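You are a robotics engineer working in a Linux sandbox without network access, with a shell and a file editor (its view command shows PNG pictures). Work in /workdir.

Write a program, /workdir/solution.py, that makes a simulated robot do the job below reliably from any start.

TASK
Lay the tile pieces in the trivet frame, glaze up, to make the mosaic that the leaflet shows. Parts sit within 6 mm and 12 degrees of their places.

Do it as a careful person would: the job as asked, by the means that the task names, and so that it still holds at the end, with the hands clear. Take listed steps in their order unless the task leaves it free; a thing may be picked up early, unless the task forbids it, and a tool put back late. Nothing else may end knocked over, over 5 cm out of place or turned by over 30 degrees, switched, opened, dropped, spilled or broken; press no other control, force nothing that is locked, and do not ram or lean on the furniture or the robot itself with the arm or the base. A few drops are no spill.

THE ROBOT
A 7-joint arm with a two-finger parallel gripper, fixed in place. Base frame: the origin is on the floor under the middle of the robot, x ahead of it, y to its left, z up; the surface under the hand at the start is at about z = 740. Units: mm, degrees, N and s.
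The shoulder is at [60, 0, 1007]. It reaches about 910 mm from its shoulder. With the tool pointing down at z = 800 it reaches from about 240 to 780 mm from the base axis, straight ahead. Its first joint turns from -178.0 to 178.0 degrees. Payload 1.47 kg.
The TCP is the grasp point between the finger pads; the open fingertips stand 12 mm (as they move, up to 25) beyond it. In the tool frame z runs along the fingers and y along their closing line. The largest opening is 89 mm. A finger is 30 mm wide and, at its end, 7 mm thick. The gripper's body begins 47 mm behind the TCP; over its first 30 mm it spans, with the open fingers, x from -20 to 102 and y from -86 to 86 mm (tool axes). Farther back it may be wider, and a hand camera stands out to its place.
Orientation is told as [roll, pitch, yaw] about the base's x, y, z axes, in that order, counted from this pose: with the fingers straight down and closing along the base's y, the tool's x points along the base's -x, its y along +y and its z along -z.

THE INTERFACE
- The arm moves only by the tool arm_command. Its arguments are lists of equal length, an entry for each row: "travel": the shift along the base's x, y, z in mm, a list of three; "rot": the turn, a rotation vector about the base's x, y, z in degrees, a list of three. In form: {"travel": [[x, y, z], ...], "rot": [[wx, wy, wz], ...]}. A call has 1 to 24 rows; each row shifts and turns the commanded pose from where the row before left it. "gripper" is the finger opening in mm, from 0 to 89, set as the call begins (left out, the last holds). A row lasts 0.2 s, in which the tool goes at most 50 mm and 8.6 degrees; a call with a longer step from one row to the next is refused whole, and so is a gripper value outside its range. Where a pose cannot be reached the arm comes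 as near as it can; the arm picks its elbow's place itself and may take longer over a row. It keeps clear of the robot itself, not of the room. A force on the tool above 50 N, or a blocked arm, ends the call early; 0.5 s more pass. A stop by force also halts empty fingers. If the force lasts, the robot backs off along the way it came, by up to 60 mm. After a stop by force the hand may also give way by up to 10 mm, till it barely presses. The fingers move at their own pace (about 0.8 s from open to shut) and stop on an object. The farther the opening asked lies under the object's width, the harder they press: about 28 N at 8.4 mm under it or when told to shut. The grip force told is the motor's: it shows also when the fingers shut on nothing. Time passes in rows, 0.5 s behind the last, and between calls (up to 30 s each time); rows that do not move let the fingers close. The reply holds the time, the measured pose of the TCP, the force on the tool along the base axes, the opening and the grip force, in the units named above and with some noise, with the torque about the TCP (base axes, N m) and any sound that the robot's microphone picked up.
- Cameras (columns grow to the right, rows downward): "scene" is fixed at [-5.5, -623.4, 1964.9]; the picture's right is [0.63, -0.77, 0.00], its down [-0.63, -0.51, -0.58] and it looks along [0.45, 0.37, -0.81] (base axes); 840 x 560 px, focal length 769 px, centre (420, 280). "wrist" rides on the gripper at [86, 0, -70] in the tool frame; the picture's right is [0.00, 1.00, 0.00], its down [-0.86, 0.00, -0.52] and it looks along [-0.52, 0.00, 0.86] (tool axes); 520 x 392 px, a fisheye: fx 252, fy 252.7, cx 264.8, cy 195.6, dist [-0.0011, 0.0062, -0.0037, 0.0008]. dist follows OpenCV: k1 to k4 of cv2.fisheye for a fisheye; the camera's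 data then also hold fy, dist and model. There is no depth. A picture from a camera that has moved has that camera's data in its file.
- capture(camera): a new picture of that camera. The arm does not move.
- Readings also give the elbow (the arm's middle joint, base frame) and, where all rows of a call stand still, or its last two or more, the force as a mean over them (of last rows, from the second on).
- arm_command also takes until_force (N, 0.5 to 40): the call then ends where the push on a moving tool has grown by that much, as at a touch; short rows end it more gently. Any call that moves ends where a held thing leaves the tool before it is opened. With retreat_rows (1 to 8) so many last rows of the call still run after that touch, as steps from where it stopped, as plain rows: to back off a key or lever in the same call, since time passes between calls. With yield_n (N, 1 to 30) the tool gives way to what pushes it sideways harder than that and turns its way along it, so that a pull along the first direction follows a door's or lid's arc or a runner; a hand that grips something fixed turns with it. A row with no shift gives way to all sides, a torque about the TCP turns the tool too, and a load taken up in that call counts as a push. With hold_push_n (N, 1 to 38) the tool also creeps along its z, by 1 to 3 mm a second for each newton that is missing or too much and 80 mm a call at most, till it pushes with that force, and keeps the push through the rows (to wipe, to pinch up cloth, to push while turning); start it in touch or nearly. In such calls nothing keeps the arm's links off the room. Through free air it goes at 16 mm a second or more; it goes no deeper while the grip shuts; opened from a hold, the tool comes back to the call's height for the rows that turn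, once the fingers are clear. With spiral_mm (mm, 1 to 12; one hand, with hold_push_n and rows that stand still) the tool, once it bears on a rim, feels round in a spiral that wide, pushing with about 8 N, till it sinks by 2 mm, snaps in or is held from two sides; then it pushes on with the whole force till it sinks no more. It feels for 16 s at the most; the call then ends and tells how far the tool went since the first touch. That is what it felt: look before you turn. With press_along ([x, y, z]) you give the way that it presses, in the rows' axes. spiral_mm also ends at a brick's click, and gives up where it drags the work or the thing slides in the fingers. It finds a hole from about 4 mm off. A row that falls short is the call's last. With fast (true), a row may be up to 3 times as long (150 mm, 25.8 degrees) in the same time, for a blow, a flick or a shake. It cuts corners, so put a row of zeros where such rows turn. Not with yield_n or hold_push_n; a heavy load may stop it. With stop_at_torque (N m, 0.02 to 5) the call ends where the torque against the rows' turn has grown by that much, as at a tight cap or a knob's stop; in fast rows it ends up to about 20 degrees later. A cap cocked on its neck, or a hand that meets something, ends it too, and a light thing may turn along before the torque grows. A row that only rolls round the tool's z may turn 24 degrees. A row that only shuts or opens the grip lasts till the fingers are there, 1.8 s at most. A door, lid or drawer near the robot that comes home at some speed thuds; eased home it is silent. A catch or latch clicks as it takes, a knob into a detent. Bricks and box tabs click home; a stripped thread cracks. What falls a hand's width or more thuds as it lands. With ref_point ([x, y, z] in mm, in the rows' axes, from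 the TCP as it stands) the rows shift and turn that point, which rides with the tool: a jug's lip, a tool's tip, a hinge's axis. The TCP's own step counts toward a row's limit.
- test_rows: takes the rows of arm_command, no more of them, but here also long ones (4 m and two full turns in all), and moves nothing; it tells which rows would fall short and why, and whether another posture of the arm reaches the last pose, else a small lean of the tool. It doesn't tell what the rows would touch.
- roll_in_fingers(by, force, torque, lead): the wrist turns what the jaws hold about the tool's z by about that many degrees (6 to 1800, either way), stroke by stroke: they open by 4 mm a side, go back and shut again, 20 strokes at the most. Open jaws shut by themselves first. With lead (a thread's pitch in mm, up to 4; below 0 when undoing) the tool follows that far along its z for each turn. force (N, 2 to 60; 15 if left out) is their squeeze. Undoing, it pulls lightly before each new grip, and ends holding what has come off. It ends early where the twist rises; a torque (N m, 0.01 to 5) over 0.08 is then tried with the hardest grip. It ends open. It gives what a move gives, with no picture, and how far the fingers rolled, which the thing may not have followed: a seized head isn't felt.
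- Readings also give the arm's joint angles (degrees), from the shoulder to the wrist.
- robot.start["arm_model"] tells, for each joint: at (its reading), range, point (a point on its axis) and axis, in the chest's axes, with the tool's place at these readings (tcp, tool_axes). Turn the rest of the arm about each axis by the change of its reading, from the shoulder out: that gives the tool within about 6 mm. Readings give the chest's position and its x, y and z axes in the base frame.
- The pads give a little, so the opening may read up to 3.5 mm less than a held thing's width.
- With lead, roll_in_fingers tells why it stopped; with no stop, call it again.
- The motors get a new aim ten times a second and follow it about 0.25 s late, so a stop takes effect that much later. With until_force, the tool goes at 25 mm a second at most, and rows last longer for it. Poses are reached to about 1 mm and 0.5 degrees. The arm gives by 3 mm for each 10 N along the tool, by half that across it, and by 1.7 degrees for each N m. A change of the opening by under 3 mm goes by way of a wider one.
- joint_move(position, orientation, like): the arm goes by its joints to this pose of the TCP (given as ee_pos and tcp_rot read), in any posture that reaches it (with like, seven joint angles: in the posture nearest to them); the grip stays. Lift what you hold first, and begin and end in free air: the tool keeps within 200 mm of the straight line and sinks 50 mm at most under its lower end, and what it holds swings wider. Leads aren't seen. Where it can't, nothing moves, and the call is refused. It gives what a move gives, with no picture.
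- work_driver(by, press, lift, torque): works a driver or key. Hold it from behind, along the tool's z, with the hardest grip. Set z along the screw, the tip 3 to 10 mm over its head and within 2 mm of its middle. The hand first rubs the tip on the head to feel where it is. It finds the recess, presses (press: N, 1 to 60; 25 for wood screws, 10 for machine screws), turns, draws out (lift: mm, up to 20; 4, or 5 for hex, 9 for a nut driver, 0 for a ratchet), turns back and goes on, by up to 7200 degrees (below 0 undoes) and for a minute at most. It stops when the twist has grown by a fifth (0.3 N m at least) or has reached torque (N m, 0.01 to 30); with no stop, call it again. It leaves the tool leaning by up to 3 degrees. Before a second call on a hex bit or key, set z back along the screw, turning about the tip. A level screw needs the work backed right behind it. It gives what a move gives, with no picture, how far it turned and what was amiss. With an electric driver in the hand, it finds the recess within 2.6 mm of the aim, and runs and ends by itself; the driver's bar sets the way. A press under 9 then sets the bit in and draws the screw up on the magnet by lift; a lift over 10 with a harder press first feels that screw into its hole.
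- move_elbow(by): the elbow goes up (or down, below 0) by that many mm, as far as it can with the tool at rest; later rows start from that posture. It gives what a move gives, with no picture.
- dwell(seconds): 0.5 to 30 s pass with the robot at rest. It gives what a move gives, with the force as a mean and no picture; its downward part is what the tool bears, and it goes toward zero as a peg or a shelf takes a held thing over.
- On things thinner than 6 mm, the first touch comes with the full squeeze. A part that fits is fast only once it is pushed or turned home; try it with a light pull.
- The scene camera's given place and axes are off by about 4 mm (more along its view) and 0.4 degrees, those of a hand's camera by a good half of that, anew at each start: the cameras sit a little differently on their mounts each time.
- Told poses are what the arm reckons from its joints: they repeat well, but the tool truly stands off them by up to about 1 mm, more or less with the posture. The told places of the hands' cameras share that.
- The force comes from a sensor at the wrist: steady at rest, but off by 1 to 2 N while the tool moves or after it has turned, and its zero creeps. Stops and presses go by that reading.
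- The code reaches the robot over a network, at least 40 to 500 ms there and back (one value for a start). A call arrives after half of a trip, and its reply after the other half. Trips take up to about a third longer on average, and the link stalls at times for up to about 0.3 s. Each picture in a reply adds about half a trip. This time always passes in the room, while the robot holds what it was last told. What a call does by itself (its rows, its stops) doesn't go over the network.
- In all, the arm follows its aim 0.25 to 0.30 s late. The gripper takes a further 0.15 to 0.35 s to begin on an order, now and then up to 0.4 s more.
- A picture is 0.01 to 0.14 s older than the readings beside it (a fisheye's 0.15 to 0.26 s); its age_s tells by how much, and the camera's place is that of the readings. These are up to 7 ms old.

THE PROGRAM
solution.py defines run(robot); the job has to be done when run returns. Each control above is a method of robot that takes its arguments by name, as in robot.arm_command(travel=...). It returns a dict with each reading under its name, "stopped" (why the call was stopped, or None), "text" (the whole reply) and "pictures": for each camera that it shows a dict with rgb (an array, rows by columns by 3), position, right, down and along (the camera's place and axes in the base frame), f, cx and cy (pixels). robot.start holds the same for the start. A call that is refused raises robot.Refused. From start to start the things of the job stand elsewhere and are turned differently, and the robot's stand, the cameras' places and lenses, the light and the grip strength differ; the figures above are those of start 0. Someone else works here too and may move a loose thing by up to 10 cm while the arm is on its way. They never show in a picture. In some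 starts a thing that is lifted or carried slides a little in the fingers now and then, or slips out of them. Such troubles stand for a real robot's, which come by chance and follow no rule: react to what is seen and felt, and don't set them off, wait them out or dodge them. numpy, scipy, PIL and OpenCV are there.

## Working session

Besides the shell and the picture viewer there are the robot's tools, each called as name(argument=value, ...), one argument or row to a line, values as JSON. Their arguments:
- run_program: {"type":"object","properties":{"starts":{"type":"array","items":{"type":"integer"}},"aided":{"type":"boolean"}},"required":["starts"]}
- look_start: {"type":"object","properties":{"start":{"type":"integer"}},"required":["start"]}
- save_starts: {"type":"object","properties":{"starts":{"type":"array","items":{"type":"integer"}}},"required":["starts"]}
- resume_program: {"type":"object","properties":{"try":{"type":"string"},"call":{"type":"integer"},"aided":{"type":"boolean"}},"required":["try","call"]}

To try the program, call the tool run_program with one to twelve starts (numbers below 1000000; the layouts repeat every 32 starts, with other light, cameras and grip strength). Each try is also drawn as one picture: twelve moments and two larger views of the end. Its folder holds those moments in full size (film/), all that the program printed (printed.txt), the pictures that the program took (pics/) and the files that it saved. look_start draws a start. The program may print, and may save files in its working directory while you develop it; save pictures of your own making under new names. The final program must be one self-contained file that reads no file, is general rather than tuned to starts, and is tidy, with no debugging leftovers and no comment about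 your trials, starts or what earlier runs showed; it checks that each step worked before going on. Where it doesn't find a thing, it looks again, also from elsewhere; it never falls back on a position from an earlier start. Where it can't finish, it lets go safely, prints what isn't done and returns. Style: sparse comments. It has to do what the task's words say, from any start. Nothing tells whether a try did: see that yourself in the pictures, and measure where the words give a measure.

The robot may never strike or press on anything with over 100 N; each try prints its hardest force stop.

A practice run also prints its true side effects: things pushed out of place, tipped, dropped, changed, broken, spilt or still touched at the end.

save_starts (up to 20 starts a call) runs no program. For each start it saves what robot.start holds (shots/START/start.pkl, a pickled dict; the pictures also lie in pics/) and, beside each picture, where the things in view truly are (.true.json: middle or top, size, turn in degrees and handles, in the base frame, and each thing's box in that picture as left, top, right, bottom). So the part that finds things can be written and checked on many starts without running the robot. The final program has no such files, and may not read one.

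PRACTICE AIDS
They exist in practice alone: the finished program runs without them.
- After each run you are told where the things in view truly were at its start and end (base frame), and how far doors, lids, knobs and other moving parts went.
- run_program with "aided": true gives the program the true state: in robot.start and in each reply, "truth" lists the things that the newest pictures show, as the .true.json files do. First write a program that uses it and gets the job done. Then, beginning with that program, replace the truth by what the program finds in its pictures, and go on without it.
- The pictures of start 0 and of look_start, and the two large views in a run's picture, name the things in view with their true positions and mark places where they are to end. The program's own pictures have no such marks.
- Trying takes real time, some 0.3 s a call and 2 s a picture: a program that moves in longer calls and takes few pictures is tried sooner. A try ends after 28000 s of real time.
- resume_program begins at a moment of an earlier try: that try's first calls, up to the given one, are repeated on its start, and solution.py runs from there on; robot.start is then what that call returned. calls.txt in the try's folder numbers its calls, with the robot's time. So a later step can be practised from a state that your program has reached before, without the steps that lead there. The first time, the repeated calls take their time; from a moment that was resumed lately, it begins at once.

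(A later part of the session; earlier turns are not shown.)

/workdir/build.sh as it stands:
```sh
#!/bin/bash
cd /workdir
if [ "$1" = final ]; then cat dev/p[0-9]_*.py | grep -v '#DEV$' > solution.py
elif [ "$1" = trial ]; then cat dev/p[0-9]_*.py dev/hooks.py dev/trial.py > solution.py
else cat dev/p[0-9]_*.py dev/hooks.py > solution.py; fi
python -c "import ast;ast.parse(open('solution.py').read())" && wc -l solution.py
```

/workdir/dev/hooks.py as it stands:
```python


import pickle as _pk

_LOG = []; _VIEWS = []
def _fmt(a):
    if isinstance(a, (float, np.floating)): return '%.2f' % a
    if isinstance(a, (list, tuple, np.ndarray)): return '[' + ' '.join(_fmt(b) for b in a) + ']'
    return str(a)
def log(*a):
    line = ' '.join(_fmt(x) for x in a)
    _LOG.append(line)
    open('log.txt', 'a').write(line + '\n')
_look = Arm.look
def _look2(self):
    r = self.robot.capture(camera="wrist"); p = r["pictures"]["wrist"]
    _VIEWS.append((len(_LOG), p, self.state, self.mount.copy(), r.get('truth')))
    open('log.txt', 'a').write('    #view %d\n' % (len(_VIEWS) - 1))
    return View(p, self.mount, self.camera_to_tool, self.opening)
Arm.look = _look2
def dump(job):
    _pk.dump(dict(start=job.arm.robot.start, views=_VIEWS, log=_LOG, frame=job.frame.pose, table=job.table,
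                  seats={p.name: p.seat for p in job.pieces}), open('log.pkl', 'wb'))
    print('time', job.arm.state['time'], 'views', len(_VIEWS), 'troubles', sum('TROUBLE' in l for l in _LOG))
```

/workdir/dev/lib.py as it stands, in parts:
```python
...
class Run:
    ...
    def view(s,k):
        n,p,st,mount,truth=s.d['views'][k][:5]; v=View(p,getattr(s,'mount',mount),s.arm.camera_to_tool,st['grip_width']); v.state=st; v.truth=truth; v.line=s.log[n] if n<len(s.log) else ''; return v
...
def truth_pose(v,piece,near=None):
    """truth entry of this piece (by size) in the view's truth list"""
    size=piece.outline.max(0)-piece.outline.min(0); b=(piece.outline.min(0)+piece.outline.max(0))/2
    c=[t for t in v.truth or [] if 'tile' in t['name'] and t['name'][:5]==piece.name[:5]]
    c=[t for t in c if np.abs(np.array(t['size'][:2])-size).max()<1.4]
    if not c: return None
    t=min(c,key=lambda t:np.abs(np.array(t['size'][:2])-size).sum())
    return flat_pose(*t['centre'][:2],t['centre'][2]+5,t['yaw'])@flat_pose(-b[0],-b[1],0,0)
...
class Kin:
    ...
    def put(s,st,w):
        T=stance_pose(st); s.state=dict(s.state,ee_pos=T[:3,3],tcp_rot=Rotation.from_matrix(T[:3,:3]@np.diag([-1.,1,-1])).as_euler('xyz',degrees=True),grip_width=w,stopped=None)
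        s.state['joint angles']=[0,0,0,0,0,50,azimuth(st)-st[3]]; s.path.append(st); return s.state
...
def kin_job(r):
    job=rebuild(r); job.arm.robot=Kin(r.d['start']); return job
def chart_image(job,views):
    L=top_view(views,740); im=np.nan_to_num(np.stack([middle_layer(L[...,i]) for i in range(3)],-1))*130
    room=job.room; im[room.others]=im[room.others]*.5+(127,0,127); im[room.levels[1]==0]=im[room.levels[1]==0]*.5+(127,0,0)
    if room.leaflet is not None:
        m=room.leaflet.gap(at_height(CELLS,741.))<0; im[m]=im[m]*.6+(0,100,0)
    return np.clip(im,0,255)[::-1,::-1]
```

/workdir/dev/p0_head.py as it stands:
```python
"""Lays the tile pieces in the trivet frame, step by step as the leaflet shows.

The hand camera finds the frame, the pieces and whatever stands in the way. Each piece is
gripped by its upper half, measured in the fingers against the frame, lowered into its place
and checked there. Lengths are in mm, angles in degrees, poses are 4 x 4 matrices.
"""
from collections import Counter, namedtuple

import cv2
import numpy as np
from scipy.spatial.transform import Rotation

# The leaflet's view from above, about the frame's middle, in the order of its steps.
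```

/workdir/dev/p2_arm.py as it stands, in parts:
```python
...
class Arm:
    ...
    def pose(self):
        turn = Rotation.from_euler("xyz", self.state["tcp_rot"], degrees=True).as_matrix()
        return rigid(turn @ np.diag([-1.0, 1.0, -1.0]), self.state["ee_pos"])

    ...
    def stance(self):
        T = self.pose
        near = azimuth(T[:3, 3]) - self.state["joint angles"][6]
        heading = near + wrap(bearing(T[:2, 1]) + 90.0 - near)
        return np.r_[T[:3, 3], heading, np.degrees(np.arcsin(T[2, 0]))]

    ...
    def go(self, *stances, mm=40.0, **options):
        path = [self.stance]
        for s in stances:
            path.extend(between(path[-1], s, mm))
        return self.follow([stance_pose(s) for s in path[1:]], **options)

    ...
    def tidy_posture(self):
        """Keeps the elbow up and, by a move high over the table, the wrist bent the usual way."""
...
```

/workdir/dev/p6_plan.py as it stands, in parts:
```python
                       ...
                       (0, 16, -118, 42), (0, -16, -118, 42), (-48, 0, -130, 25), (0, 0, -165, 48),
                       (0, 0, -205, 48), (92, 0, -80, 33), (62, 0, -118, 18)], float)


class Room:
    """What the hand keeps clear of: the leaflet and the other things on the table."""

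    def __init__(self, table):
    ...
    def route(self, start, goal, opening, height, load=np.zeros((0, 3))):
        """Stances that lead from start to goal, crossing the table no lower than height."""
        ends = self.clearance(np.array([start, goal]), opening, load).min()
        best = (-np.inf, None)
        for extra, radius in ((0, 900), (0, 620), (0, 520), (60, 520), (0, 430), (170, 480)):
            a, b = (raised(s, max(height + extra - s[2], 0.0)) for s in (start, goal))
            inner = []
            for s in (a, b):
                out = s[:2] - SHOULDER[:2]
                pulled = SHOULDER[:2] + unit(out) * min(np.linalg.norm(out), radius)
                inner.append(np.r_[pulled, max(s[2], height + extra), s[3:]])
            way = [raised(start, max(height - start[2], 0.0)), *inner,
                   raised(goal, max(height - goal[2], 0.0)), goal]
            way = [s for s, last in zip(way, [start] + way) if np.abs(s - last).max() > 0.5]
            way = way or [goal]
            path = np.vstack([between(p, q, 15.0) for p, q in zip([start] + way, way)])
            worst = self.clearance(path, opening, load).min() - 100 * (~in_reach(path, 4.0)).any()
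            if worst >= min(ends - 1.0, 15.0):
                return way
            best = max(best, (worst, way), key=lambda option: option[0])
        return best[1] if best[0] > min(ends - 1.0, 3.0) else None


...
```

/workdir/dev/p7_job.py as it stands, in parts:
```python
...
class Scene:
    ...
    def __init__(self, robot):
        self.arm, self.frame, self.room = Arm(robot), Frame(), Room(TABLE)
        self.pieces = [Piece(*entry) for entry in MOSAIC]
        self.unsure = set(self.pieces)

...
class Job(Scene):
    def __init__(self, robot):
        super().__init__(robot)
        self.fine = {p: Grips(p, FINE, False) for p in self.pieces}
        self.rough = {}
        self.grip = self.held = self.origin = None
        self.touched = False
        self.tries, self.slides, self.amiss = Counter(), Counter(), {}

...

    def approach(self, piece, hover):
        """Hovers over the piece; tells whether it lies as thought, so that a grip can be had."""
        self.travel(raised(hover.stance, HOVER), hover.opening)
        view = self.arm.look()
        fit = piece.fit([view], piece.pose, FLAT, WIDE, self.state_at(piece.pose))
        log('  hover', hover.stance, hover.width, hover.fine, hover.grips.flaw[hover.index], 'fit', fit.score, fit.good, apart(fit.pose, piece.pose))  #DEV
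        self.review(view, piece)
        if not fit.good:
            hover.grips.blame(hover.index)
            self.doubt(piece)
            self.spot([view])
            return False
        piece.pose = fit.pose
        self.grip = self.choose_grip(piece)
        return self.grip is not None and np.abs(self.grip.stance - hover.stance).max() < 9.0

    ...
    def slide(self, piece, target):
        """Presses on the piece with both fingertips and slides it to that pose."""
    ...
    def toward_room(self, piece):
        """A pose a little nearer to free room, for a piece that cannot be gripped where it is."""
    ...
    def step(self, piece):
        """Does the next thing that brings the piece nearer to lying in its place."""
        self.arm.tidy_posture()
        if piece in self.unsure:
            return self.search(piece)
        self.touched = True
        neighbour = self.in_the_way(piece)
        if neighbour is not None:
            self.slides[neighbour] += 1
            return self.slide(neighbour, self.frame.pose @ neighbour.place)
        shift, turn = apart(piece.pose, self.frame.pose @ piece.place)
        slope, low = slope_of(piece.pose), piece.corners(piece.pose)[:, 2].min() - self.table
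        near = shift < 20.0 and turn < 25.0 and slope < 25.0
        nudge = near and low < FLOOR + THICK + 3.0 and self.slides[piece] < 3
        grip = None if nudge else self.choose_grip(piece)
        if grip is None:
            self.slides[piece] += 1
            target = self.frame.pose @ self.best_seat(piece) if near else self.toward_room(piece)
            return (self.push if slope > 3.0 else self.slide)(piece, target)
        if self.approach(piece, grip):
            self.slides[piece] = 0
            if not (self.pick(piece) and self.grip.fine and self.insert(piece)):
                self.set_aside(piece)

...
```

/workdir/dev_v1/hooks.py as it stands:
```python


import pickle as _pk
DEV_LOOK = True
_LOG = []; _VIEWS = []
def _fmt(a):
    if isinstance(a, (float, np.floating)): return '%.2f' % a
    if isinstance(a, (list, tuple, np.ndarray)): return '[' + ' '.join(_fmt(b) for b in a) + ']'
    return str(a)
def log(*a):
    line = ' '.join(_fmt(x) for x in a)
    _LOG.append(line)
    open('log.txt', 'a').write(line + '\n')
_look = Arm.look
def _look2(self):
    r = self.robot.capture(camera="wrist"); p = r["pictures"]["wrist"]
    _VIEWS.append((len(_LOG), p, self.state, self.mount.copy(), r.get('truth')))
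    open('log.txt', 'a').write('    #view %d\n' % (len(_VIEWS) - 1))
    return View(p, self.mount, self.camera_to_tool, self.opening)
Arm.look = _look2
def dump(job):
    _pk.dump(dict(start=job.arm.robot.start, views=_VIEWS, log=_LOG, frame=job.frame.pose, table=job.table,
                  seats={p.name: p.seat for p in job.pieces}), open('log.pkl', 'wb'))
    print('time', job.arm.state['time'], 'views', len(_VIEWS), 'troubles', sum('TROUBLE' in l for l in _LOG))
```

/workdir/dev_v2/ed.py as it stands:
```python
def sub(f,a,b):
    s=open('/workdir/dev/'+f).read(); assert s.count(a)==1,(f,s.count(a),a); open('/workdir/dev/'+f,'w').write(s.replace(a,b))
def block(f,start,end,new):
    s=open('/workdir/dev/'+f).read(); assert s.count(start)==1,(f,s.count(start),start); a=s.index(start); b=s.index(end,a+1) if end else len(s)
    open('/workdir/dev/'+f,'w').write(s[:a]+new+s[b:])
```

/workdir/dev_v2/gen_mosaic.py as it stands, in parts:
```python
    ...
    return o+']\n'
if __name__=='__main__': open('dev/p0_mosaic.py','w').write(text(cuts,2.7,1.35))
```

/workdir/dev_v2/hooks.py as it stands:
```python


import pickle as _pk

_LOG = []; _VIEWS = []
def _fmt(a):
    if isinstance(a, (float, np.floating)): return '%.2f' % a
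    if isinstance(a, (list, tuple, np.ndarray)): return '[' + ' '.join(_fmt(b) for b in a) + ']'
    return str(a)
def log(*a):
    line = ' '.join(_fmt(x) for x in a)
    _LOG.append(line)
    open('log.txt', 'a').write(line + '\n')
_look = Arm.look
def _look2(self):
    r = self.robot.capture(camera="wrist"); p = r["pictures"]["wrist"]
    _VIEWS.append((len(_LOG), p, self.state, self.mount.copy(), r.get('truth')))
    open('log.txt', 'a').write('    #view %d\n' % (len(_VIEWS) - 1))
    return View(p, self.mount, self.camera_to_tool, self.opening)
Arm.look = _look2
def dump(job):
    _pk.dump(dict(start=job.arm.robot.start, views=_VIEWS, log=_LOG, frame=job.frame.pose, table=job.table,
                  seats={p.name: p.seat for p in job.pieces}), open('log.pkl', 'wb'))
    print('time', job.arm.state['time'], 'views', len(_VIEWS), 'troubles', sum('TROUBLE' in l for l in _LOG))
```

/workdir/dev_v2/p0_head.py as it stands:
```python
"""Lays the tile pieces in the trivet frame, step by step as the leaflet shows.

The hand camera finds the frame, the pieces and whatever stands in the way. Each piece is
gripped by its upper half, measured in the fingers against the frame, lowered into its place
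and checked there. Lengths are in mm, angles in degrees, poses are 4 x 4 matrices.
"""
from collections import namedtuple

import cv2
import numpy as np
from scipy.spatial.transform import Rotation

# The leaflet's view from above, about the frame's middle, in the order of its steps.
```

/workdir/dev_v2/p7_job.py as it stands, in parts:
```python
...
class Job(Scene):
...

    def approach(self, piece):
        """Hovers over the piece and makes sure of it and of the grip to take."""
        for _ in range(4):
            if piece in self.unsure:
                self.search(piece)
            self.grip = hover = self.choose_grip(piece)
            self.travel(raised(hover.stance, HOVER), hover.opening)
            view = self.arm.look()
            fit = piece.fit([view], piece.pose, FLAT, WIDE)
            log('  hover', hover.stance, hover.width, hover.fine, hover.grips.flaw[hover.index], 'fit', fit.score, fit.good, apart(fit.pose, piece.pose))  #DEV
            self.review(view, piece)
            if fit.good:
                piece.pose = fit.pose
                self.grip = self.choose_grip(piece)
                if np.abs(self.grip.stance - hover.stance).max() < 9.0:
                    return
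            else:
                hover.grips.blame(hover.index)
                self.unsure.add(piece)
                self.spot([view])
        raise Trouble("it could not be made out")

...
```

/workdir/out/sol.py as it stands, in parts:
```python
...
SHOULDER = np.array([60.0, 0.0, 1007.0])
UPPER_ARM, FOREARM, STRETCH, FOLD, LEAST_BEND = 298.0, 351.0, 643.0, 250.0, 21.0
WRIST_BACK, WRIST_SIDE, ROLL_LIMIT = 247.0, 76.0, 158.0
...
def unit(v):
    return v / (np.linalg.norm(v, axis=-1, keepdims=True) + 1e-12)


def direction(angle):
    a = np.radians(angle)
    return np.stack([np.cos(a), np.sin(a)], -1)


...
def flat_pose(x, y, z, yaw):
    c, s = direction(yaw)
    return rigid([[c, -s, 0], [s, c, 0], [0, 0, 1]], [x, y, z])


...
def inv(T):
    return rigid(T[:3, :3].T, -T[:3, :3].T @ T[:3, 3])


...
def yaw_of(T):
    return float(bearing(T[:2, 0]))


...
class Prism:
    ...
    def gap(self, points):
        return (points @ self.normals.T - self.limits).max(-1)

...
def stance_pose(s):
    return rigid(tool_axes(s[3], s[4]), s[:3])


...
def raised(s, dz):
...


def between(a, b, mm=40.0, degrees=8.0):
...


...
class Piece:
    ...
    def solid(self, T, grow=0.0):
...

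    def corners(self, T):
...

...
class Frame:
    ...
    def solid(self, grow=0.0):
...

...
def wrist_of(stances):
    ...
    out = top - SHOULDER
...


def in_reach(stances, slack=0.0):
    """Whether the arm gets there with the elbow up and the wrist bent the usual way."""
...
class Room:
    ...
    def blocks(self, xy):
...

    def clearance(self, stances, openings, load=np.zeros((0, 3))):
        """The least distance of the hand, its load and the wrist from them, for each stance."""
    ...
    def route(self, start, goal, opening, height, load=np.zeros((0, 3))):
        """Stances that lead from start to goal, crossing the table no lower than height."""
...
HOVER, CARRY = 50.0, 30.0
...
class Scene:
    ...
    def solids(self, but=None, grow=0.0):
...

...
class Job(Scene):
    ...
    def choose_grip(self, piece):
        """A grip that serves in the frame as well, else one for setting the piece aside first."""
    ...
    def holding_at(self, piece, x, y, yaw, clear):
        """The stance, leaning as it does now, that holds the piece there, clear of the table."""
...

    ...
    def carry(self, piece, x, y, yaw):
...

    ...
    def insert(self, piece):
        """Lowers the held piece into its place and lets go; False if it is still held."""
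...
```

View /workdir/runs/015_start10/film.png

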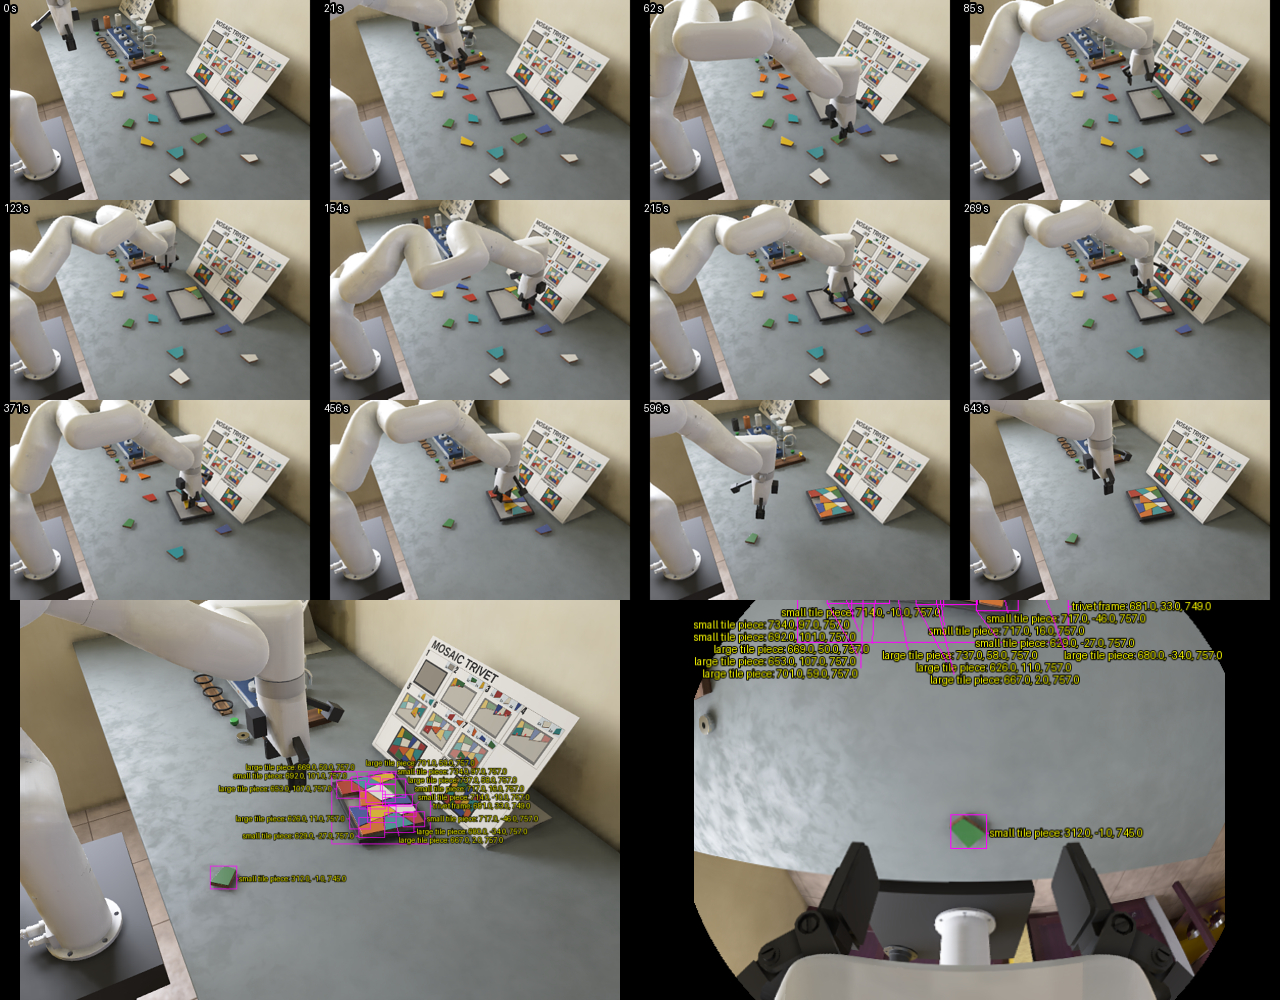

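```bash
cd /workdir && cat dev/lib.py dev/ed.py; cat /tmp/o.py | head -60
```

```text
import pickle,sys,glob,json,re
import numpy as np, cv2
def load(parts='p'):
    src=''.join(open(f).read() for f in sorted(glob.glob((__import__('os').environ.get('SRC','/workdir/dev'))+'/p[0-9]_*.py')))
    g={'__name__':'sol'}; open('/workdir/out/sol.py','w').write(src); exec(compile(src,'/workdir/out/sol.py','exec'),g); return g
globals().update({k:v for k,v in load().items() if not k.startswith('__')})
class FakeRobot:
    def __init__(s,start): s.start=start
def survey_log(s,run='007'):
    st,log=pickle.load(open(f'/workdir/runs/{run}_start{s}/log.pkl','rb')); arm=Arm(FakeRobot(st))
    return st,arm,[(n,View(p,arm.mount,arm.camera_to_tool,r['grip_width'])) for n,p,r in log]
TRUTH_ORDER=['small red','small white','small yellow','small blue','small green','small orange','small teal','large orange','large green','large blue','large yellow','large red','large teal','large white']
def true_tiles(s,pieces,T=None):
    if T is None: T=json.load(open(f'/workdir/shots/{s}/pics/000_scene.true.json'))['things']
    T=[t for t in T if 'tile' in t['name']]; o={}
    for n,t in zip(TRUTH_ORDER,T):
        p=[p for p in pieces if p.name.startswith(n)][0]; b=(p.outline.min(0)+p.outline.max(0))/2
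        o[p.name]=flat_pose(*t['centre'][:2],t['centre'][2]+5,t['yaw'])@flat_pose(-b[0],-b[1],0,0)
    return o
def draw_marks(v,marks,T,k=3,im=None):
    if im is None: im=cv2.resize(v.rgb.astype(np.uint8),None,fx=k,fy=k,interpolation=cv2.INTER_CUBIC)
    for m in marks:
        if not len(m.points): continue
        for a,b in zip(v.project(apply(T,m.points))[m.found],(m.centres+m.normals*m.shifts[:,None])[m.found]):
            cv2.circle(im,tuple(((a+.5)*k).astype(int)),1,(255,0,255),-1); cv2.circle(im,tuple(((b+.5)*k).astype(int)),1,(0,255,0),-1)
    return im
class Run:
    def __init__(s,folder):
        s.folder=sorted(glob.glob(f'/workdir/runs/{folder}*'))[0]; s.d=pickle.load(open(s.folder+'/log.pkl','rb')); s.arm=Arm(FakeRobot(s.d['start'])); s.log=s.d['log']
    def view(s,k):
        n,p,st,mount,truth=s.d['views'][k][:5]; v=View(p,getattr(s,'mount',mount),s.arm.camera_to_tool,st['grip_width']); v.state=st; v.truth=truth; v.line=s.log[n] if n<len(s.log) else ''; return v
    def __len__(s): return len(s.d['views'])
def sheet(ims,cols,path='/workdir/out/a.png',labels=None):
    ims=[np.ascontiguousarray(i.astype(np.uint8)) for i in ims]
    for i,l in zip(ims,labels or []): cv2.putText(i,str(l),(4,16),0,.55,(255,255,0),1)
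    while len(ims)%cols: ims.append(np.zeros_like(ims[0]))
    cv2.imwrite(path,np.vstack([np.hstack(ims[i:i+cols]) for i in range(0,len(ims),cols)])[...,::-1])
P={p.name[:-6]:p for p in [Piece(*m) for m in MOSAIC]}
def truth_pose(v,piece,near=None):
    """truth entry of this piece (by size) in the view's truth list"""
    size=piece.outline.max(0)-piece.outline.min(0); b=(piece.outline.min(0)+piece.outline.max(0))/2
    c=[t for t in v.truth or [] if 'tile' in t['name'] and t['name'][:5]==piece.name[:5]]
    c=[t for t in c if np.abs(np.array(t['size'][:2])-size).max()<1.4]
    if not c: return None
    t=min(c,key=lambda t:np.abs(np.array(t['size'][:2])-size).sum())
    return flat_pose(*t['centre'][:2],t['centre'][2]+5,t['yaw'])@flat_pose(-b[0],-b[1],0,0)
def crop(v,piece,T,marks=(),k=4,half=62):
    im=draw_marks(v,marks,T,k); c=((v.project(T[:3,3][None])[0])*k).astype(int)
    im=cv2.copyMakeBorder(im,half*k,half*k,half*k,half*k,0)
    return im[c[1]:c[1]+2*half*k,c[0]:c[0]+2*half*k]
def rebuild(r,n=7):
    """Job with the room and pieces as after the survey of a logged run"""
    G=Job.__init__.__globals__; G['log']=lambda *a:None
    job=Job(FakeRobot(r.d['start'])); views=[r.view(k) for k in range(n)]
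    job.find_frame(views); job.spot(views)
    job.room.chart(views, job.frame, [job.frame.solid(5.0)] + job.solids(grow=4.0))
    return job
class Kin:
    """a robot that follows perfectly"""
    class Refused(Exception): pass
    def __init__(s,start): s.start=start; s.state=dict(start); s.path=[]
    def put(s,st,w):
        T=stance_pose(st); s.state=dict(s.state,ee_pos=T[:3,3],tcp_rot=Rotation.from_matrix(T[:3,:3]@np.diag([-1.,1,-1])).as_euler('xyz',degrees=True),grip_width=w,stopped=None)
        s.state['joint angles']=[0,0,0,0,0,50,azimuth(st)-st[3]]; s.path.append(st); return s.state
    def arm_command(s,travel,rot,gripper=None,**k):
        a=Arm.__new__(Arm)
        for t,r in zip(travel,rot):
            a.state=s.state; T=a.pose; old=a.stance; T[:3,:3]=Rotation.from_rotvec(r,degrees=True).as_matrix()@T[:3,:3]; T[:3,3]+=t
            st=stance_of(T); st[3]=old[3]+wrap(st[3]-old[3]); s.put(st,s.state['grip_width'] if gripper is None else gripper)
        return s.state
def kin_job(r):
    job=rebuild(r); job.arm.robot=Kin(r.d['start']); return job
def chart_image(job,views):
    L=top_view(views,740); im=np.nan_to_num(np.stack([middle_layer(L[...,i]) for i in range(3)],-1))*130
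    room=job.room; im[room.others]=im[room.others]*.5+(127,0,127); im[room.levels[1]==0]=im[room.levels[1]==0]*.5+(127,0,0)
    if room.leaflet is not None:
        m=room.leaflet.gap(at_height(CELLS,741.))<0; im[m]=im[m]*.6+(0,100,0)
    return np.clip(im,0,255)[::-1,::-1]
def sub(f,a,b):
    s=open('/workdir/dev/'+f).read(); assert s.count(a)==1,(f,s.count(a),a); open('/workdir/dev/'+f,'w').write(s.replace(a,b))
def block(f,start,end,new):
    s=open('/workdir/dev/'+f).read(); assert s.count(start)==1,(f,s.count(start),start); a=s.index(start); b=s.index(end,a+1) if end else len(s)
    open('/workdir/dev/'+f,'w').write(s[:a]+new+s[b:])
import sys,time; sys.path.insert(0,'/workdir/dev')
from lib import *
np.set_printoptions(precision=0,suppress=True,linewidth=200)
Job.__init__.__globals__['log']=print
for n in ['011_start6','012_start5','011_start11','011_start13','012_start0','012_start14','012_start8','012_start7','012_start1','011_start9']:
    r=Run(n); job=Job(FakeRobot(r.d['start'])); views=[r.view(k) for k in range(7)]; t=time.time()
    job.find_frame(views); print(n,r.d['frame'][:2,3],job.frame.pose[:2,3],round(time.time()-t,1))
```

```bash
cd /workdir && grep -n -A12 "small green piece 540" runs/015_start10/log.txt | cut -c1-200; cat > /tmp/p.py <<'E'
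import sys,time; sys.path.insert(0,'/workdir/dev')
from lib import *
np.set_printoptions(precision=1,suppress=True,linewidth=200)
r=Run('015_start10'); job=kin_job(r)
views=[r.view(k) for k in range(7)]
cv2.imwrite('/workdir/out/a.png',cv2.resize(chart_image(job,views).astype(np.uint8),None,fx=2,fy=2,interpolation=0)[...,::-1])
job.frame.pose=r.d['frame']
for p in job.pieces:
    s=r.d['seats'][p.name]
    if s is not None: p.seat=s; p.pose=job.frame.pose@s
p=job.pieces[-1]; v=r.view(len(r)-1); p.pose=truth_pose(v,p); print(p.pose)
job.arm.state=v.state; print(job.arm.stance, v.state['joint angles'])
g=job.choose_grip(p); print(g.stance,g.fine,g.opening)
goal=raised(g.stance,HOVER); start=job.arm.stance
for s in between(start,goal,15):
    print(s, in_reach(s[None],4.0), job.room.clearance(s[None],89.), np.linalg.norm(wrist_of(s[None])[1]-SHOULDER))
print(job.room.route(start,goal,89.,810.))
E
python /tmp/p.py
```

```text
311:small green piece 540.70
312-  gaps [1.90 2.47 3.38]
313-    #view 90
314-  hover [399.83 43.25 769.11 136.75 0.00] 44.92 True 0.12 fit 1.00 True [0.30 0.29]
315-  there [-0.39 0.68 0.39 -0.33 -0.20]
316-  grip -10.92 0.00 [-0.39 0.58 0.49 -0.33 -0.20] [0.10 0.10 0.10]
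317-  TROUBLE the fingers shut on nothing
318-small green piece 554.30
319-    #view 91
320-    #view 92
321-  examine 9 [[1.00 312.30 -4.45 749.25 1.72]]
322-small green piece 558.10
323-  gaps [1.90 2.47 3.38]
[[  0.6  -0.8   0.  312.5]
 [  0.8   0.6   0.   -4.4]
 [  0.    0.    1.  750. ]
 [  0.    0.    0.    1. ]]
[662.2 -35.  871.3 146.6   0. ] [-6.6, 30.9, 4.1, 90.8, -2.5, 58.5, -148.4]
[ 302.3  -14.9  770.8 -145.4   25. ] True 49.000453613766574
[652.5 -34.5 869.9 138.7   0.7] [ True] [145.7] 531.4184980199692
[642.7 -33.9 868.6 130.8   1.4] [ True] [144.4] 523.4505810370058
[633.  -33.4 867.2 122.9   2. ] [ True] [143.] 514.8149326666904
[623.3 -32.8 865.8 115.    2.7] [ True] [141.6] 505.4181647703105
[613.6 -32.3 864.5 107.1   3.4] [ True] [140.2] 495.1938348611446
[603.8 -31.7 863.1  99.3   4.1] [ True] [138.8] 484.1042840085392
[594.1 -31.2 861.8  91.4   4.7] [ True] [137.4] 472.1417274036449
[584.4 -30.6 860.4  83.5   5.4] [ True] [136.] 459.32865681078954
[574.7 -30.1 859.   75.6   6.1] [ True] [134.6] 445.71762584171177
[564.9 -29.6 857.7  67.7   6.8] [ True] [133.2] 431.39048868039123
[555.2 -29.  856.3  59.8   7.4] [ True] [131.8] 416.45714922347366
[545.5 -28.5 854.9  51.9   8.1] [ True] [130.4] 401.05385061100515
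[535.7 -27.9 853.6  44.    8.8] [ True] [129.] 385.3409971226513
[526.  -27.4 852.2  36.1   9.5] [ True] [127.6] 369.5004568447142
[516.3 -26.8 850.8  28.2  10.1] [ True] [126.1] 353.7322535738395
[506.6 -26.3 849.5  20.4  10.8] [ True] [124.7] 338.2505329824393
[496.8 -25.7 848.1  12.5  11.5] [ True] [120.1] 323.2786953492982
[487.1 -25.2 846.8   4.6  12.2] [ True] [112.8] 309.0436339956409
[477.4 -24.7 845.4  -3.3  12.8] [ True] [106.4] 295.7690965419753
[467.7 -24.1 844.  -11.2  13.5] [ True] [101.2] 283.66825846864646
[457.9 -23.6 842.7 -19.1  14.2] [ True] [97.3] 272.9356078241198
[448.2 -23.  841.3 -27.   14.9] [ True] [95.2] 263.7381576951013
[438.5 -22.5 839.9 -34.9  15.5] [ True] [94.1] 256.2059138399539
[428.7 -21.9 838.6 -42.8  16.2] [ True] [93.4] 250.421661830385
[419.  -21.4 837.2 -50.7  16.9] [False] [93.1] 246.41073734912356
[409.3 -20.8 835.8 -58.6  17.6] [False] [93.4] 244.13242240839128
[399.6 -20.3 834.5 -66.4  18.2] [False] [94.] 243.4753800614152
[389.8 -19.8 833.1 -74.3  18.9] [False] [94.6] 244.25933181728328
[380.1 -19.2 831.8 -82.2  19.6] [False] [88.] 246.2437552602276
[370.4 -18.7 830.4 -90.1  20.3] [False] [79.6] 249.14238370318392
[360.7 -18.1 829.  -98.   20.9] [ True] [76.] 252.6407992358042
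[ 350.9  -17.6  827.7 -105.9   21.6] [ True] [70.] 256.4140892338731
[ 341.2  -17.   826.3 -113.8   22.3] [ True] [67.] 260.1422634062311
[ 331.5  -16.5  824.9 -121.7   23. ] [ True] [63.4] 263.52229840749146
[ 321.7  -15.9  823.6 -129.6   23.6] [ True] [51.1] 266.27671404980464
[ 312.   -15.4  822.2 -137.5   24.3] [ True] [40.2] 268.15921586217735
[ 302.3  -14.9  820.8 -145.4   25. ] [ True] [24.6] 268.9581663444794
[array([539.2, -27.9, 980. , 146.6,   0. ]), array([ 302.3,  -14.9,  980. , -145.4,   25. ]), array([ 302.3,  -14.9,  820.8, -145.4,   25. ])]
```

```bash
cd /workdir && cat > dev/trial.py <<'E'


def run(robot):
    job = Job(robot); arm = job.arm
    for j in robot.start["arm_model"]["joints"] if "joints" in robot.start["arm_model"] else [robot.start["arm_model"]]: print(j)
    arm.go(stance((450, 0, 960), 0, 0), rest=2)
    for z in (850, 800):
      for x, y in ((360, 0), (320, 0), (290, 0), (265, 0), (280, 150)):
        for tilt in (0, 15):
            out = []
            for roll in (0, 75, 150, -150, -75, 0):
                g = stance((x, y, z), roll, tilt)
                st = arm.go(g, rest=2)
                e = arm.stance - g
                out.append('%d:%.0f/%.0f/%.0f%s j3=%d j4=%d j5=%d j6=%d' % (roll, np.linalg.norm(wrist_of(g[None])[1] - SHOULDER), np.abs(e[:3]).max(), np.abs(e[3:]).max(), 'S' if st else '', *np.array(arm.state['joint angles'])[2:6]))
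                if st or np.abs(e).max() > 5:
                    arm.go(stance((420, 0, 860), 0, 0), rest=2); arm.tidy_posture()
            log(x, y, z, tilt, ' | '.join(out))
E
./build.sh trial
```

```text
1831 solution.py
```

run_program(
  starts=[19],
  aided=true,
)

```text
start 19: the program ran to its end; ended at 496 s after 156 calls; force stops 0; side effects: none; picture: runs/016_start19/film.png
truly, at the start (base frame, mm): trivet frame middle [721.0, -34.0, 749.0], turned -163.0 degrees; small tile piece middle [466.0, 236.0, 745.0], turned 121.0 degrees; small tile piece middle [788.0, -250.0, 745.0], turned -164.0 degrees; small tile piece middle [623.0, -320.0, 745.0], turned 154.0 degrees; small tile piece middle [750.0, 154.0, 745.0], turned -70.0 degrees; small tile piece middle [492.0, -6.0, 745.0], turned -32.0 degrees; small tile piece middle [514.0, 122.0, 745.0], turned 85.0 degrees; small tile piece middle [603.0, 135.0, 745.0], turned 102.0 degrees; large tile piece middle [723.0, 392.0, 745.0], turned 63.0 degrees; large tile piece middle [703.0, -229.0, 745.0], turned 33.0 degrees; large tile piece middle [629.0, -204.0, 745.0], turned -82.0 degrees; large tile piece middle [735.0, 266.0, 745.0], turned 147.0 degrees; large tile piece middle [569.0, 374.0, 745.0], turned -97.0 degrees; large tile piece middle [416.0, -1.0, 745.0], turned -175.0 degrees; large tile piece middle [487.0, -182.0, 745.0], turned -89.0 degrees; crank middle [515.0, -651.0, 750.0], turned -90.0 degrees
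truly, at the end (base frame, mm): trivet frame middle [721.0, -34.0, 749.0], turned -163.0 degrees; small tile piece middle [466.0, 236.0, 745.0], turned 121.0 degrees; small tile piece middle [788.0, -250.0, 745.0], turned -164.0 degrees; small tile piece middle [623.0, -320.0, 745.0], turned 154.0 degrees; small tile piece middle [750.0, 154.0, 745.0], turned -70.0 degrees; small tile piece middle [492.0, -6.0, 745.0], turned -32.0 degrees; small tile piece middle [514.0, 122.0, 745.0], turned 85.0 degrees; small tile piece middle [603.0, 135.0, 745.0], turned 102.0 degrees; large tile piece middle [723.0, 392.0, 745.0], turned 63.0 degrees; large tile piece middle [703.0, -229.0, 745.0], turned 33.0 degrees; large tile piece middle [629.0, -204.0, 745.0], turned -82.0 degrees; large tile piece middle [735.0, 266.0, 745.0], turned 147.0 degrees; large tile piece middle [569.0, 374.0, 745.0], turned -97.0 degrees; large tile piece middle [416.0, -1.0, 745.0], turned -175.0 degrees; large tile piece middle [487.0, -182.0, 745.0], turned -89.0 degrees; knurled valve nut middle [565.0, 475.0, 747.0], turned -90.0 degrees
{'at': [-49.59, 2.02, 4.59, 102.1, -0.18, 75.84, 135.0], 'range': [[-175.0, 175.0], [-116.0, 118.0], [-175.0, 175.0], [-3.0, 181.0], [-175.0, 175.0], [-95.0, 178.0], [-175.0, 175.0]], 'point': [[60.0, 0.0, 0.0], [60.0, 0.0, 0.0], [66.7, -7.9, 292.8], [103.8, -45.0, 291.0], [352.0, -293.2, 282.6], [352.0, -293.2, 282.6], [405.9, -347.0, 185.6]], 'axis': [[0.0, 0.0, 1.0], [0.7614, 0.6483, 0.0], [0.0229, -0.0268, 0.9994], [0.7071, 0.7071, 0.0028], [0.6862, -0.6853, -0.2439], [0.7066, 0.7076, -0.0002], [0.0003, -0.0006, -1.0]], 'slides': [False, False, False, False, False, False, False], 'tcp': [405.9, -347.0, 35.8], 'tool_axes': [[-1.0, -0.0006, -0.0003], [-0.0006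, 1.0, -0.0006], [0.0003, -0.0006, -1.0]]}
```

```bash
cd /workdir && cat runs/016_start19/log.txt | sed 's/ j3=/ /g; s/ j4=/,/g; s/ j5=/,/g; s/ j6=/,/g'; grep -c . runs/016_start19/calls.txt
```

```text
360 0 850 0 0:241/0/0 14,160,8,42 | 75:241/0/0 27,159,16,44 | 150:241/0/0 42,159,27,46 | -150:241/0/0 -12,160,-7,42 | -75:241/0/0 0,160,0,42 | 0:241/0/0 13,160,7,42
360 0 850 15 0:174/1/0 11,173,12,25 | 75:229/1/0 49,162,16,40 | 150:300/1/0 69,147,24,60 | -150:300/0/0 -30,148,0,56 | -75:229/0/0 -22,162,9,39 | 0:174/0/0 11,173,13,25
320 0 850 0 0:205/1/0 12,167,9,45 | 75:205/1/0 28,166,22,48 | 150:205/0/0 43,165,35,53 | -150:205/1/0 -20,167,-15,47 | -75:205/1/0 -3,167,-2,45 | 0:205/1/0 11,167,8,45
320 0 850 15 0:137/0/0 11,179,14,33 | 75:193/1/0 45,169,21,45 | 150:263/0/0 62,154,29,64 | -150:263/1/0 -35,156,-7,57 | -75:193/1/0 -23,169,2,43 | 0:137/0/0 10,180,13,33
290 0 850 0 0:178/1/0 11,172,9,50 | 75:178/1/0 28,171,24,53 | 150:178/1/0 43,170,38,60 | -150:178/1/0 -22,172,-20,52 | -75:178/1/0 -5,172,-4,49 | 0:178/1/0 10,172,9,49
290 0 850 15 0:111/0/0 -51,181,-60,65 | 75:167/1/0 -30,171,-43,61 | 150:235/1/0 -27,160,-20,61 | -150:235/1/0 -71,155,-57,98 | -75:167/0/0 -69,169,-59,79 | 0:111/1/0 -51,180,-60,65
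265 0 850 0 0:157/0/0 -50,172,-48,74 | 75:157/0/0 -37,174,-35,63 | 150:157/0/0 -21,176,-20,57 | -150:157/0/0 -62,170,-63,99 | -75:157/0/0 -58,170,-57,86 | 0:157/0/0 -50,172,-48,74
265 0 850 15 0:92/1/2 -63,181,-72,103 | 75:147/0/0 -51,172,-61,91 | 150:213/0/0 -29,164,-24,65 | -150:213/3/154 -62,181,-74,107 | -75:147/0/0 -68,173,-58,85 | 0:92/2/23 -67,180,-71,101
280 150 850 0 0:210/0/0 -54,163,-44,58 | 75:210/0/0 -41,164,-32,51 | 150:210/1/0 -25,165,-19,46 | -150:210/0/0 -67,160,-63,81 | -75:210/0/0 -63,161,-55,70 | 0:210/0/0 -54,163,-45,59
280 150 850 15 0:143/0/0 -50,175,-58,49 | 75:198/0/0 -28,165,-40,52 | 150:268/0/0 -24,154,-16,58 | -150:268/1/0 -74,149,-54,89 | -75:198/1/0 -70,163,-56,66 | 0:143/0/0 -50,174,-58,49
360 0 800 0 0:228/1/0 -76,158,-56,49 | 75:228/0/0 -67,160,-42,39 | 150:228/0/0 -52,161,-28,33 | -150:228/1/0 -81,156,-71,69 | -75:228/1/0 -80,156,-64,59 | 0:228/1/0 -75,158,-54,47
360 0 800 15 0:163/0/0 -71,168,-76,33 | 75:216/0/0 -56,161,-54,41 | 150:287/0/0 -56,150,-16,47 | -150:287/1/0 -86,145,-59,77 | -75:216/0/0 -85,160,-63,51 | 0:163/1/0 -71,168,-75,33
320 0 800 0 0:188/0/0 -67,166,-55,49 | 75:188/0/0 -55,167,-43,40 | 150:188/0/0 -39,169,-29,35 | -150:188/0/0 -76,164,-70,69 | -75:188/0/1 -73,164,-63,59 | 0:188/0/0 -66,166,-54,48
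320 0 800 15 0:123/0/0 -64,176,-75,37 | 75:178/0/0 -45,168,-54,44 | 150:248/0/0 -45,158,-22,49 | -150:248/0/0 -83,153,-59,77 | -75:178/1/0 -81,166,-63,54 | 0:123/1/0 -63,176,-75,36
290 0 800 0 0:159/0/0 -61,172,-55,52 | 75:159/0/0 -48,173,-43,43 | 150:159/1/0 -32,174,-29,38 | -150:159/0/0 -73,170,-70,72 | -75:159/0/0 -69,170,-64,62 | 0:159/0/0 -61,171,-55,53
290 0 800 15 0:93/0/4 -59,180,-68,46 | 75:150/0/0 -41,174,-55,48 | 150:219/0/0 -40,163,-27,50 | -150:219/0/172 -79,181,-93,90 | -75:150/1/0 -82,171,-71,70 | 0:93/0/26 -79,180,-82,63
265 0 800 0 0:135/1/0 -37,179,-37,44 | 75:135/0/0 -20,180,-21,40 | 150:135/1/0 -3,180,-3,38 | -150:135/0/0 -62,176,-60,61 | -75:135/0/0 -51,177,-49,52 | 0:135/1/0 -37,179,-36,44
265 0 800 15 0:69/0/11 -49,181,-52,49 | 75:126/0/0 -11,181,-33,42 | 150:195/0/0 -5,168,-11,48 | -150:195/2/197 -75,181,-89,103 | -75:126/1/0 -83,175,-73,79 | 0:69/1/51 -94,180,-88,101
280 150 800 0 0:194/0/0 -73,164,-62,57 | 75:194/0/0 -65,165,-51,46 | 150:194/0/0 -49,167,-35,37 | -150:194/0/0 -78,162,-72,71 | -75:194/0/0 -75,163,-66,62 | 0:194/1/0 -70,164,-58,52
280 150 800 15 0:129/1/0 -68,175,-78,40 | 75:184/0/0 -51,167,-57,46 | 150:254/1/0 -52,156,-24,49 | -150:254/0/0 -84,151,-59,78 | -75:184/0/0 -82,166,-65,55 | 0:129/0/0 -67,175,-77,39
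156
```

```bash
cd /workdir && cat > /tmp/q.py <<'E'
import sys,time; sys.path.insert(0,'/workdir/dev')
from lib import *
from multiprocessing import Pool
np.set_printoptions(precision=0,suppress=True,linewidth=200)
def one(name):
    rng=np.random.default_rng(1)
    r=Run(name); job=kin_job(r); job.frame.pose=r.d['frame']
    poses={p:p.pose for p in job.pieces}
    starts=[];fails=[];nogrip=[];n=0;cf=[];nc=0
    for k in range(10,len(r),3):
        job.arm.state=r.view(k).state; starts.append(job.arm.stance)
    for it in range(150):
        p=job.pieces[rng.integers(14)]
        if poses[p] is None: continue
        xy=poses[p][:2,3]+rng.uniform(50,100)*direction(rng.uniform(0,360))
        T=flat_pose(*xy,750.,rng.uniform(0,360))
        c=p.corners(T)-[0,0,5]
        if job.frame.solid().gap(c).min()<8 or (job.room.leaflet is not None and job.room.leaflet.gap(c).min()<15) or job.room.blocks(xy): continue
        if min(s.gap(np.vstack([c,c.mean(0)])).min() for s in job.solids(p))<10: continue
        p.pose=T; s0=starts[rng.integers(len(starts))]; job.arm.state=job.arm.robot.put(s0,89.)
        g=job.choose_grip(p)
        if g is None: nogrip.append(xy)
        else:
            n+=1
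            if job.room.route(s0,raised(g.stance,HOVER),89.,810.) is None: fails.append((s0,g.stance))
            if g.fine:
                job.held=inv(stance_pose(g.stance))@T; job.arm.state=job.arm.robot.put(raised(g.stance,CARRY),g.width); nc+=1
                t=job.frame.pose@p.place
                try: job.carry(p,*t[:2,3],yaw_of(t))
                except Trouble as e: cf.append((g.stance,job.holding_at(p,*t[:2,3],yaw_of(t),30.)))
        p.pose=poses[p]
    return name,n,fails,nogrip,nc,cf
if __name__=='__main__':
    names=['015_start10','015_start12','015_start15','015_start16','015_start17','015_start18','015_start19','014_start2','014_start3','014_start4','014_start5','012_start0','012_start1','012_start7','012_start8','012_start14','011_start6','011_start9','011_start11','011_start13']
    tot=np.zeros(5,int)
    for name,n,f,ng,nc,cf in Pool(8).imap(one,names):
        print(name,n,'fail',len(f),'nogrip',len(ng),'carry',nc,len(cf), *(f[0] if f else ()), '|', *(cf[0] if cf else ()), '|', np.array(ng)[:4].tolist() and np.array(ng)[:4].round().tolist())
        tot+=[n,len(f),len(ng),nc,len(cf)]
    print(tot)
E
nproc; time OMP_NUM_THREADS=1 python /tmp/q.py 2>&1 | cut -c1-230
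```

```text
2
015_start10 91 fail 0 nogrip 0 carry 88 0 | | []
015_start12 101 fail 0 nogrip 0 carry 98 0 | | []
015_start15 100 fail 0 nogrip 3 carry 94 2 | [335.  -4. 770. 104.  30.] [644. 104. 800. -60.  30.] | [[793.0, 374.0], [817.0, 368.0], [859.0, 268.0]]
015_start16 79 fail 0 nogrip 1 carry 73 0 | | [[744.0, 405.0]]
015_start17 80 fail 0 nogrip 2 carry 73 0 | | [[787.0, 425.0], [758.0, 439.0]]
015_start18 90 fail 0 nogrip 0 carry 85 0 | | []
015_start19 103 fail 0 nogrip 1 carry 94 0 | | [[822.0, 395.0]]
014_start2 107 fail 0 nogrip 3 carry 93 0 | | [[913.0, -297.0], [854.0, -374.0], [549.0, 318.0]]
014_start3 96 fail 1 nogrip 0 carry 90 0 [ 434. -186.  820. -133.    0.] [ 867. -270.  766.    7.   50.] | | []
014_start4 85 fail 0 nogrip 1 carry 79 0 | | [[571.0, 303.0]]
014_start5 82 fail 2 nogrip 10 carry 74 0 [ 772. -408.  801.  -54.   34.] [899.  88. 770.   9.  40.] | | [[836.0, -489.0], [777.0, -566.0], [833.0, 150.0], [729.0, -604.0]]
012_start0 77 fail 0 nogrip 6 carry 63 0 | | [[803.0, -512.0], [796.0, -533.0], [767.0, -550.0], [650.0, 257.0]]
012_start1 88 fail 1 nogrip 1 carry 84 0 [638. 374. 818.  41.  40.] [ 441. -324.  769.  -25.    0.] | | [[845.0, 371.0]]
012_start7 62 fail 0 nogrip 0 carry 62 0 | | []
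012_start8 85 fail 0 nogrip 0 carry 81 0 | | []
012_start14 83 fail 0 nogrip 8 carry 72 0 | | [[846.0, -388.0], [834.0, -421.0], [782.0, -499.0], [865.0, -338.0]]
011_start6 87 fail 0 nogrip 4 carry 79 0 | | [[889.0, -322.0], [812.0, -442.0], [895.0, -249.0], [847.0, -410.0]]
011_start9 92 fail 0 nogrip 0 carry 86 0 | | []
011_start11 96 fail 0 nogrip 5 carry 88 0 | | [[800.0, 333.0], [799.0, 338.0], [927.0, -219.0], [910.0, -218.0]]
011_start13 87 fail 0 nogrip 5 carry 84 1 | [300. -87. 770. 101.  25.] [640. 109. 800. -68.  25.] | [[916.0, 404.0], [828.0, 391.0], [897.0, 373.0], [942.0, 359.0]]
[1771    4   50 1640    3]
real	2m9.143s
user	4m9.534s
sys	0m3.836s
```

```bash
cd /workdir && python - <<'E'
import sys; sys.path.insert(0,'dev')
from ed import *
sub('p0_head.py','643.0, 250.0, 21.0','643.0, 170.0, 21.0')
block('p6_plan.py','''        for extra, radius in ((0, 900)''','''            way = [raised(start, max(height''','''        for extra, nearest, farthest, lean in DETOURS:
            inner = []
            for s in (start, goal):
                out = s[:2] - SHOULDER[:2]
                xy = SHOULDER[:2] + unit(out) * np.clip(np.linalg.norm(out), nearest, farthest)
                inner.append(np.r_[xy, max(s[2], height + extra), s[3], lean * s[4]])
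''')
sub('p6_plan.py','''(92, 0, -80, 33), (62, 0, -118, 18)], float)
''','''(92, 0, -80, 33), (62, 0, -118, 18)], float)
# Ways across the table: added height, least and most distance from the shoulder, share of tilt.
DETOURS = [(0, 0, 900, 1), (0, 0, 620, 1), (0, 0, 520, 1), (60, 0, 520, 1), (0, 0, 430, 1),
           (170, 0, 480, 1), (30, 450, 520, 1), (60, 420, 520, 0.5), (90, 400, 460, 0),
           (210, 400, 460, 0)]
''')
sub('p7_job.py','''        grip = None if nudge else self.choose_grip(piece)
        if grip is None:''','''        self.grip = None if nudge else self.choose_grip(piece)
        if self.grip is None:''')
sub('p7_job.py','''        if self.approach(piece, grip):''','''        if self.approach(piece):''')
sub('p7_job.py','''    def approach(self, piece, hover):
        """Hovers over the piece; tells whether it lies as thought, so that a grip can be had."""
''','''    def approach(self, piece):
        """Hovers over the piece; tells whether it lies as thought, so that a grip can be had."""
        hover = self.grip
''')
E
sed -n '/def route/,/^def finger_room/p' dev/p6_plan.py
python - <<'E'
s=open('/tmp/q.py').read()
s=s.replace("if g is None: nogrip.append(xy)","""if g is None:
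            job.arm.look=lambda:None; job.see_result=lambda p:None
            try: job.slide(p,job.toward_room(p))
            except Trouble as e: nogrip.append(xy)""").replace("r=Run(name);","Job.__init__.__globals__['log']=lambda *a:None; r=Run(name);").replace('Pool(8)','Pool(2)')
open('/tmp/q.py','w').write(s)
E
time OMP_NUM_THREADS=1 python /tmp/q.py 2>&1 | cut -c1-230
```

```text
    def route(self, start, goal, opening, height, load=np.zeros((0, 3))):
        """Stances that lead from start to goal, crossing the table no lower than height."""
        ends = self.clearance(np.array([start, goal]), opening, load).min()
        best = (-np.inf, None)
        for extra, radius in ((0, 900), (0, 620), (0, 520), (60, 520), (0, 430), (170, 480)):
            a, b = (raised(s, max(height + extra - s[2], 0.0)) for s in (start, goal))
            inner = []
            for s in (a, b):
                out = s[:2] - SHOULDER[:2]
                pulled = SHOULDER[:2] + unit(out) * min(np.linalg.norm(out), radius)
                inner.append(np.r_[pulled, max(s[2], height + extra), s[3:]])
            way = [raised(start, max(height - start[2], 0.0)), *inner,
                   raised(goal, max(height - goal[2], 0.0)), goal]
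            way = [s for s, last in zip(way, [start] + way) if np.abs(s - last).max() > 0.5]
            way = way or [goal]
            path = np.vstack([between(p, q, 15.0) for p, q in zip([start] + way, way)])
            worst = self.clearance(path, opening, load).min() - 100 * (~in_reach(path, 4.0)).any()
            if worst >= min(ends - 1.0, 15.0):
                return way
            best = max(best, (worst, way), key=lambda option: option[0])
        return best[1] if best[0] > min(ends - 1.0, 3.0) else None


def finger_room(stances, openings, solids):
015_start10 91 fail 0 nogrip 0 carry 88 0 | | []
015_start12 101 fail 0 nogrip 0 carry 98 0 | | []
015_start15 100 fail 0 nogrip 0 carry 94 2 | [335.  -4. 770. 104.  30.] [644. 104. 800. -60.  30.] | []
015_start16 79 fail 0 nogrip 1 carry 73 0 | | [[744.0, 405.0]]
015_start17 80 fail 0 nogrip 0 carry 73 0 | | []
015_start18 90 fail 0 nogrip 0 carry 85 0 | | []
015_start19 103 fail 0 nogrip 1 carry 94 0 | | [[822.0, 395.0]]
014_start2 107 fail 0 nogrip 3 carry 93 0 | | [[913.0, -297.0], [854.0, -374.0], [549.0, 318.0]]
014_start3 96 fail 1 nogrip 0 carry 90 0 [ 434. -186.  820. -133.    0.] [ 867. -270.  766.    7.   50.] | | []
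014_start4 85 fail 0 nogrip 1 carry 79 0 | | [[571.0, 303.0]]
014_start5 82 fail 2 nogrip 7 carry 74 0 [ 772. -408.  801.  -54.   34.] [899.  88. 770.   9.  40.] | | [[836.0, -489.0], [777.0, -566.0], [729.0, -604.0], [707.0, -602.0]]
012_start0 77 fail 0 nogrip 5 carry 63 0 | | [[803.0, -512.0], [796.0, -533.0], [767.0, -550.0], [811.0, -532.0]]
012_start1 88 fail 1 nogrip 0 carry 84 0 [638. 374. 818.  41.  40.] [ 441. -324.  769.  -25.    0.] | | []
012_start7 62 fail 0 nogrip 0 carry 62 0 | | []
012_start8 85 fail 0 nogrip 0 carry 81 0 | | []
012_start14 83 fail 0 nogrip 8 carry 72 0 | | [[846.0, -388.0], [834.0, -421.0], [782.0, -499.0], [865.0, -338.0]]
011_start6 87 fail 0 nogrip 3 carry 79 0 | | [[889.0, -322.0], [895.0, -249.0], [847.0, -410.0]]
011_start9 92 fail 0 nogrip 0 carry 86 0 | | []
011_start11 96 fail 0 nogrip 2 carry 88 0 | | [[927.0, -219.0], [910.0, -218.0]]
011_start13 87 fail 0 nogrip 4 carry 84 1 | [300. -87. 770. 101.  25.] [640. 109. 800. -68.  25.] | [[916.0, 404.0], [897.0, 373.0], [942.0, 359.0], [759.0, 412.0]]
[1771    4   35 1640    3]Traceback (most recent call last):
  File "<stdin>", line 3, in <module>
  File "/workdir/dev/ed.py", line 2, in sub
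    s=open('/workdir/dev/'+f).read(); assert s.count(a)==1,(f,s.count(a),a); open('/workdir/dev/'+f,'w').write(s.replace(a,b))
                                             ^^^^^^^^^^^^^
AssertionError: ('p0_head.py', 0, '643.0, 250.0, 21.0')

real	1m56.196s
user	3m45.886s
sys	0m1.302s
```

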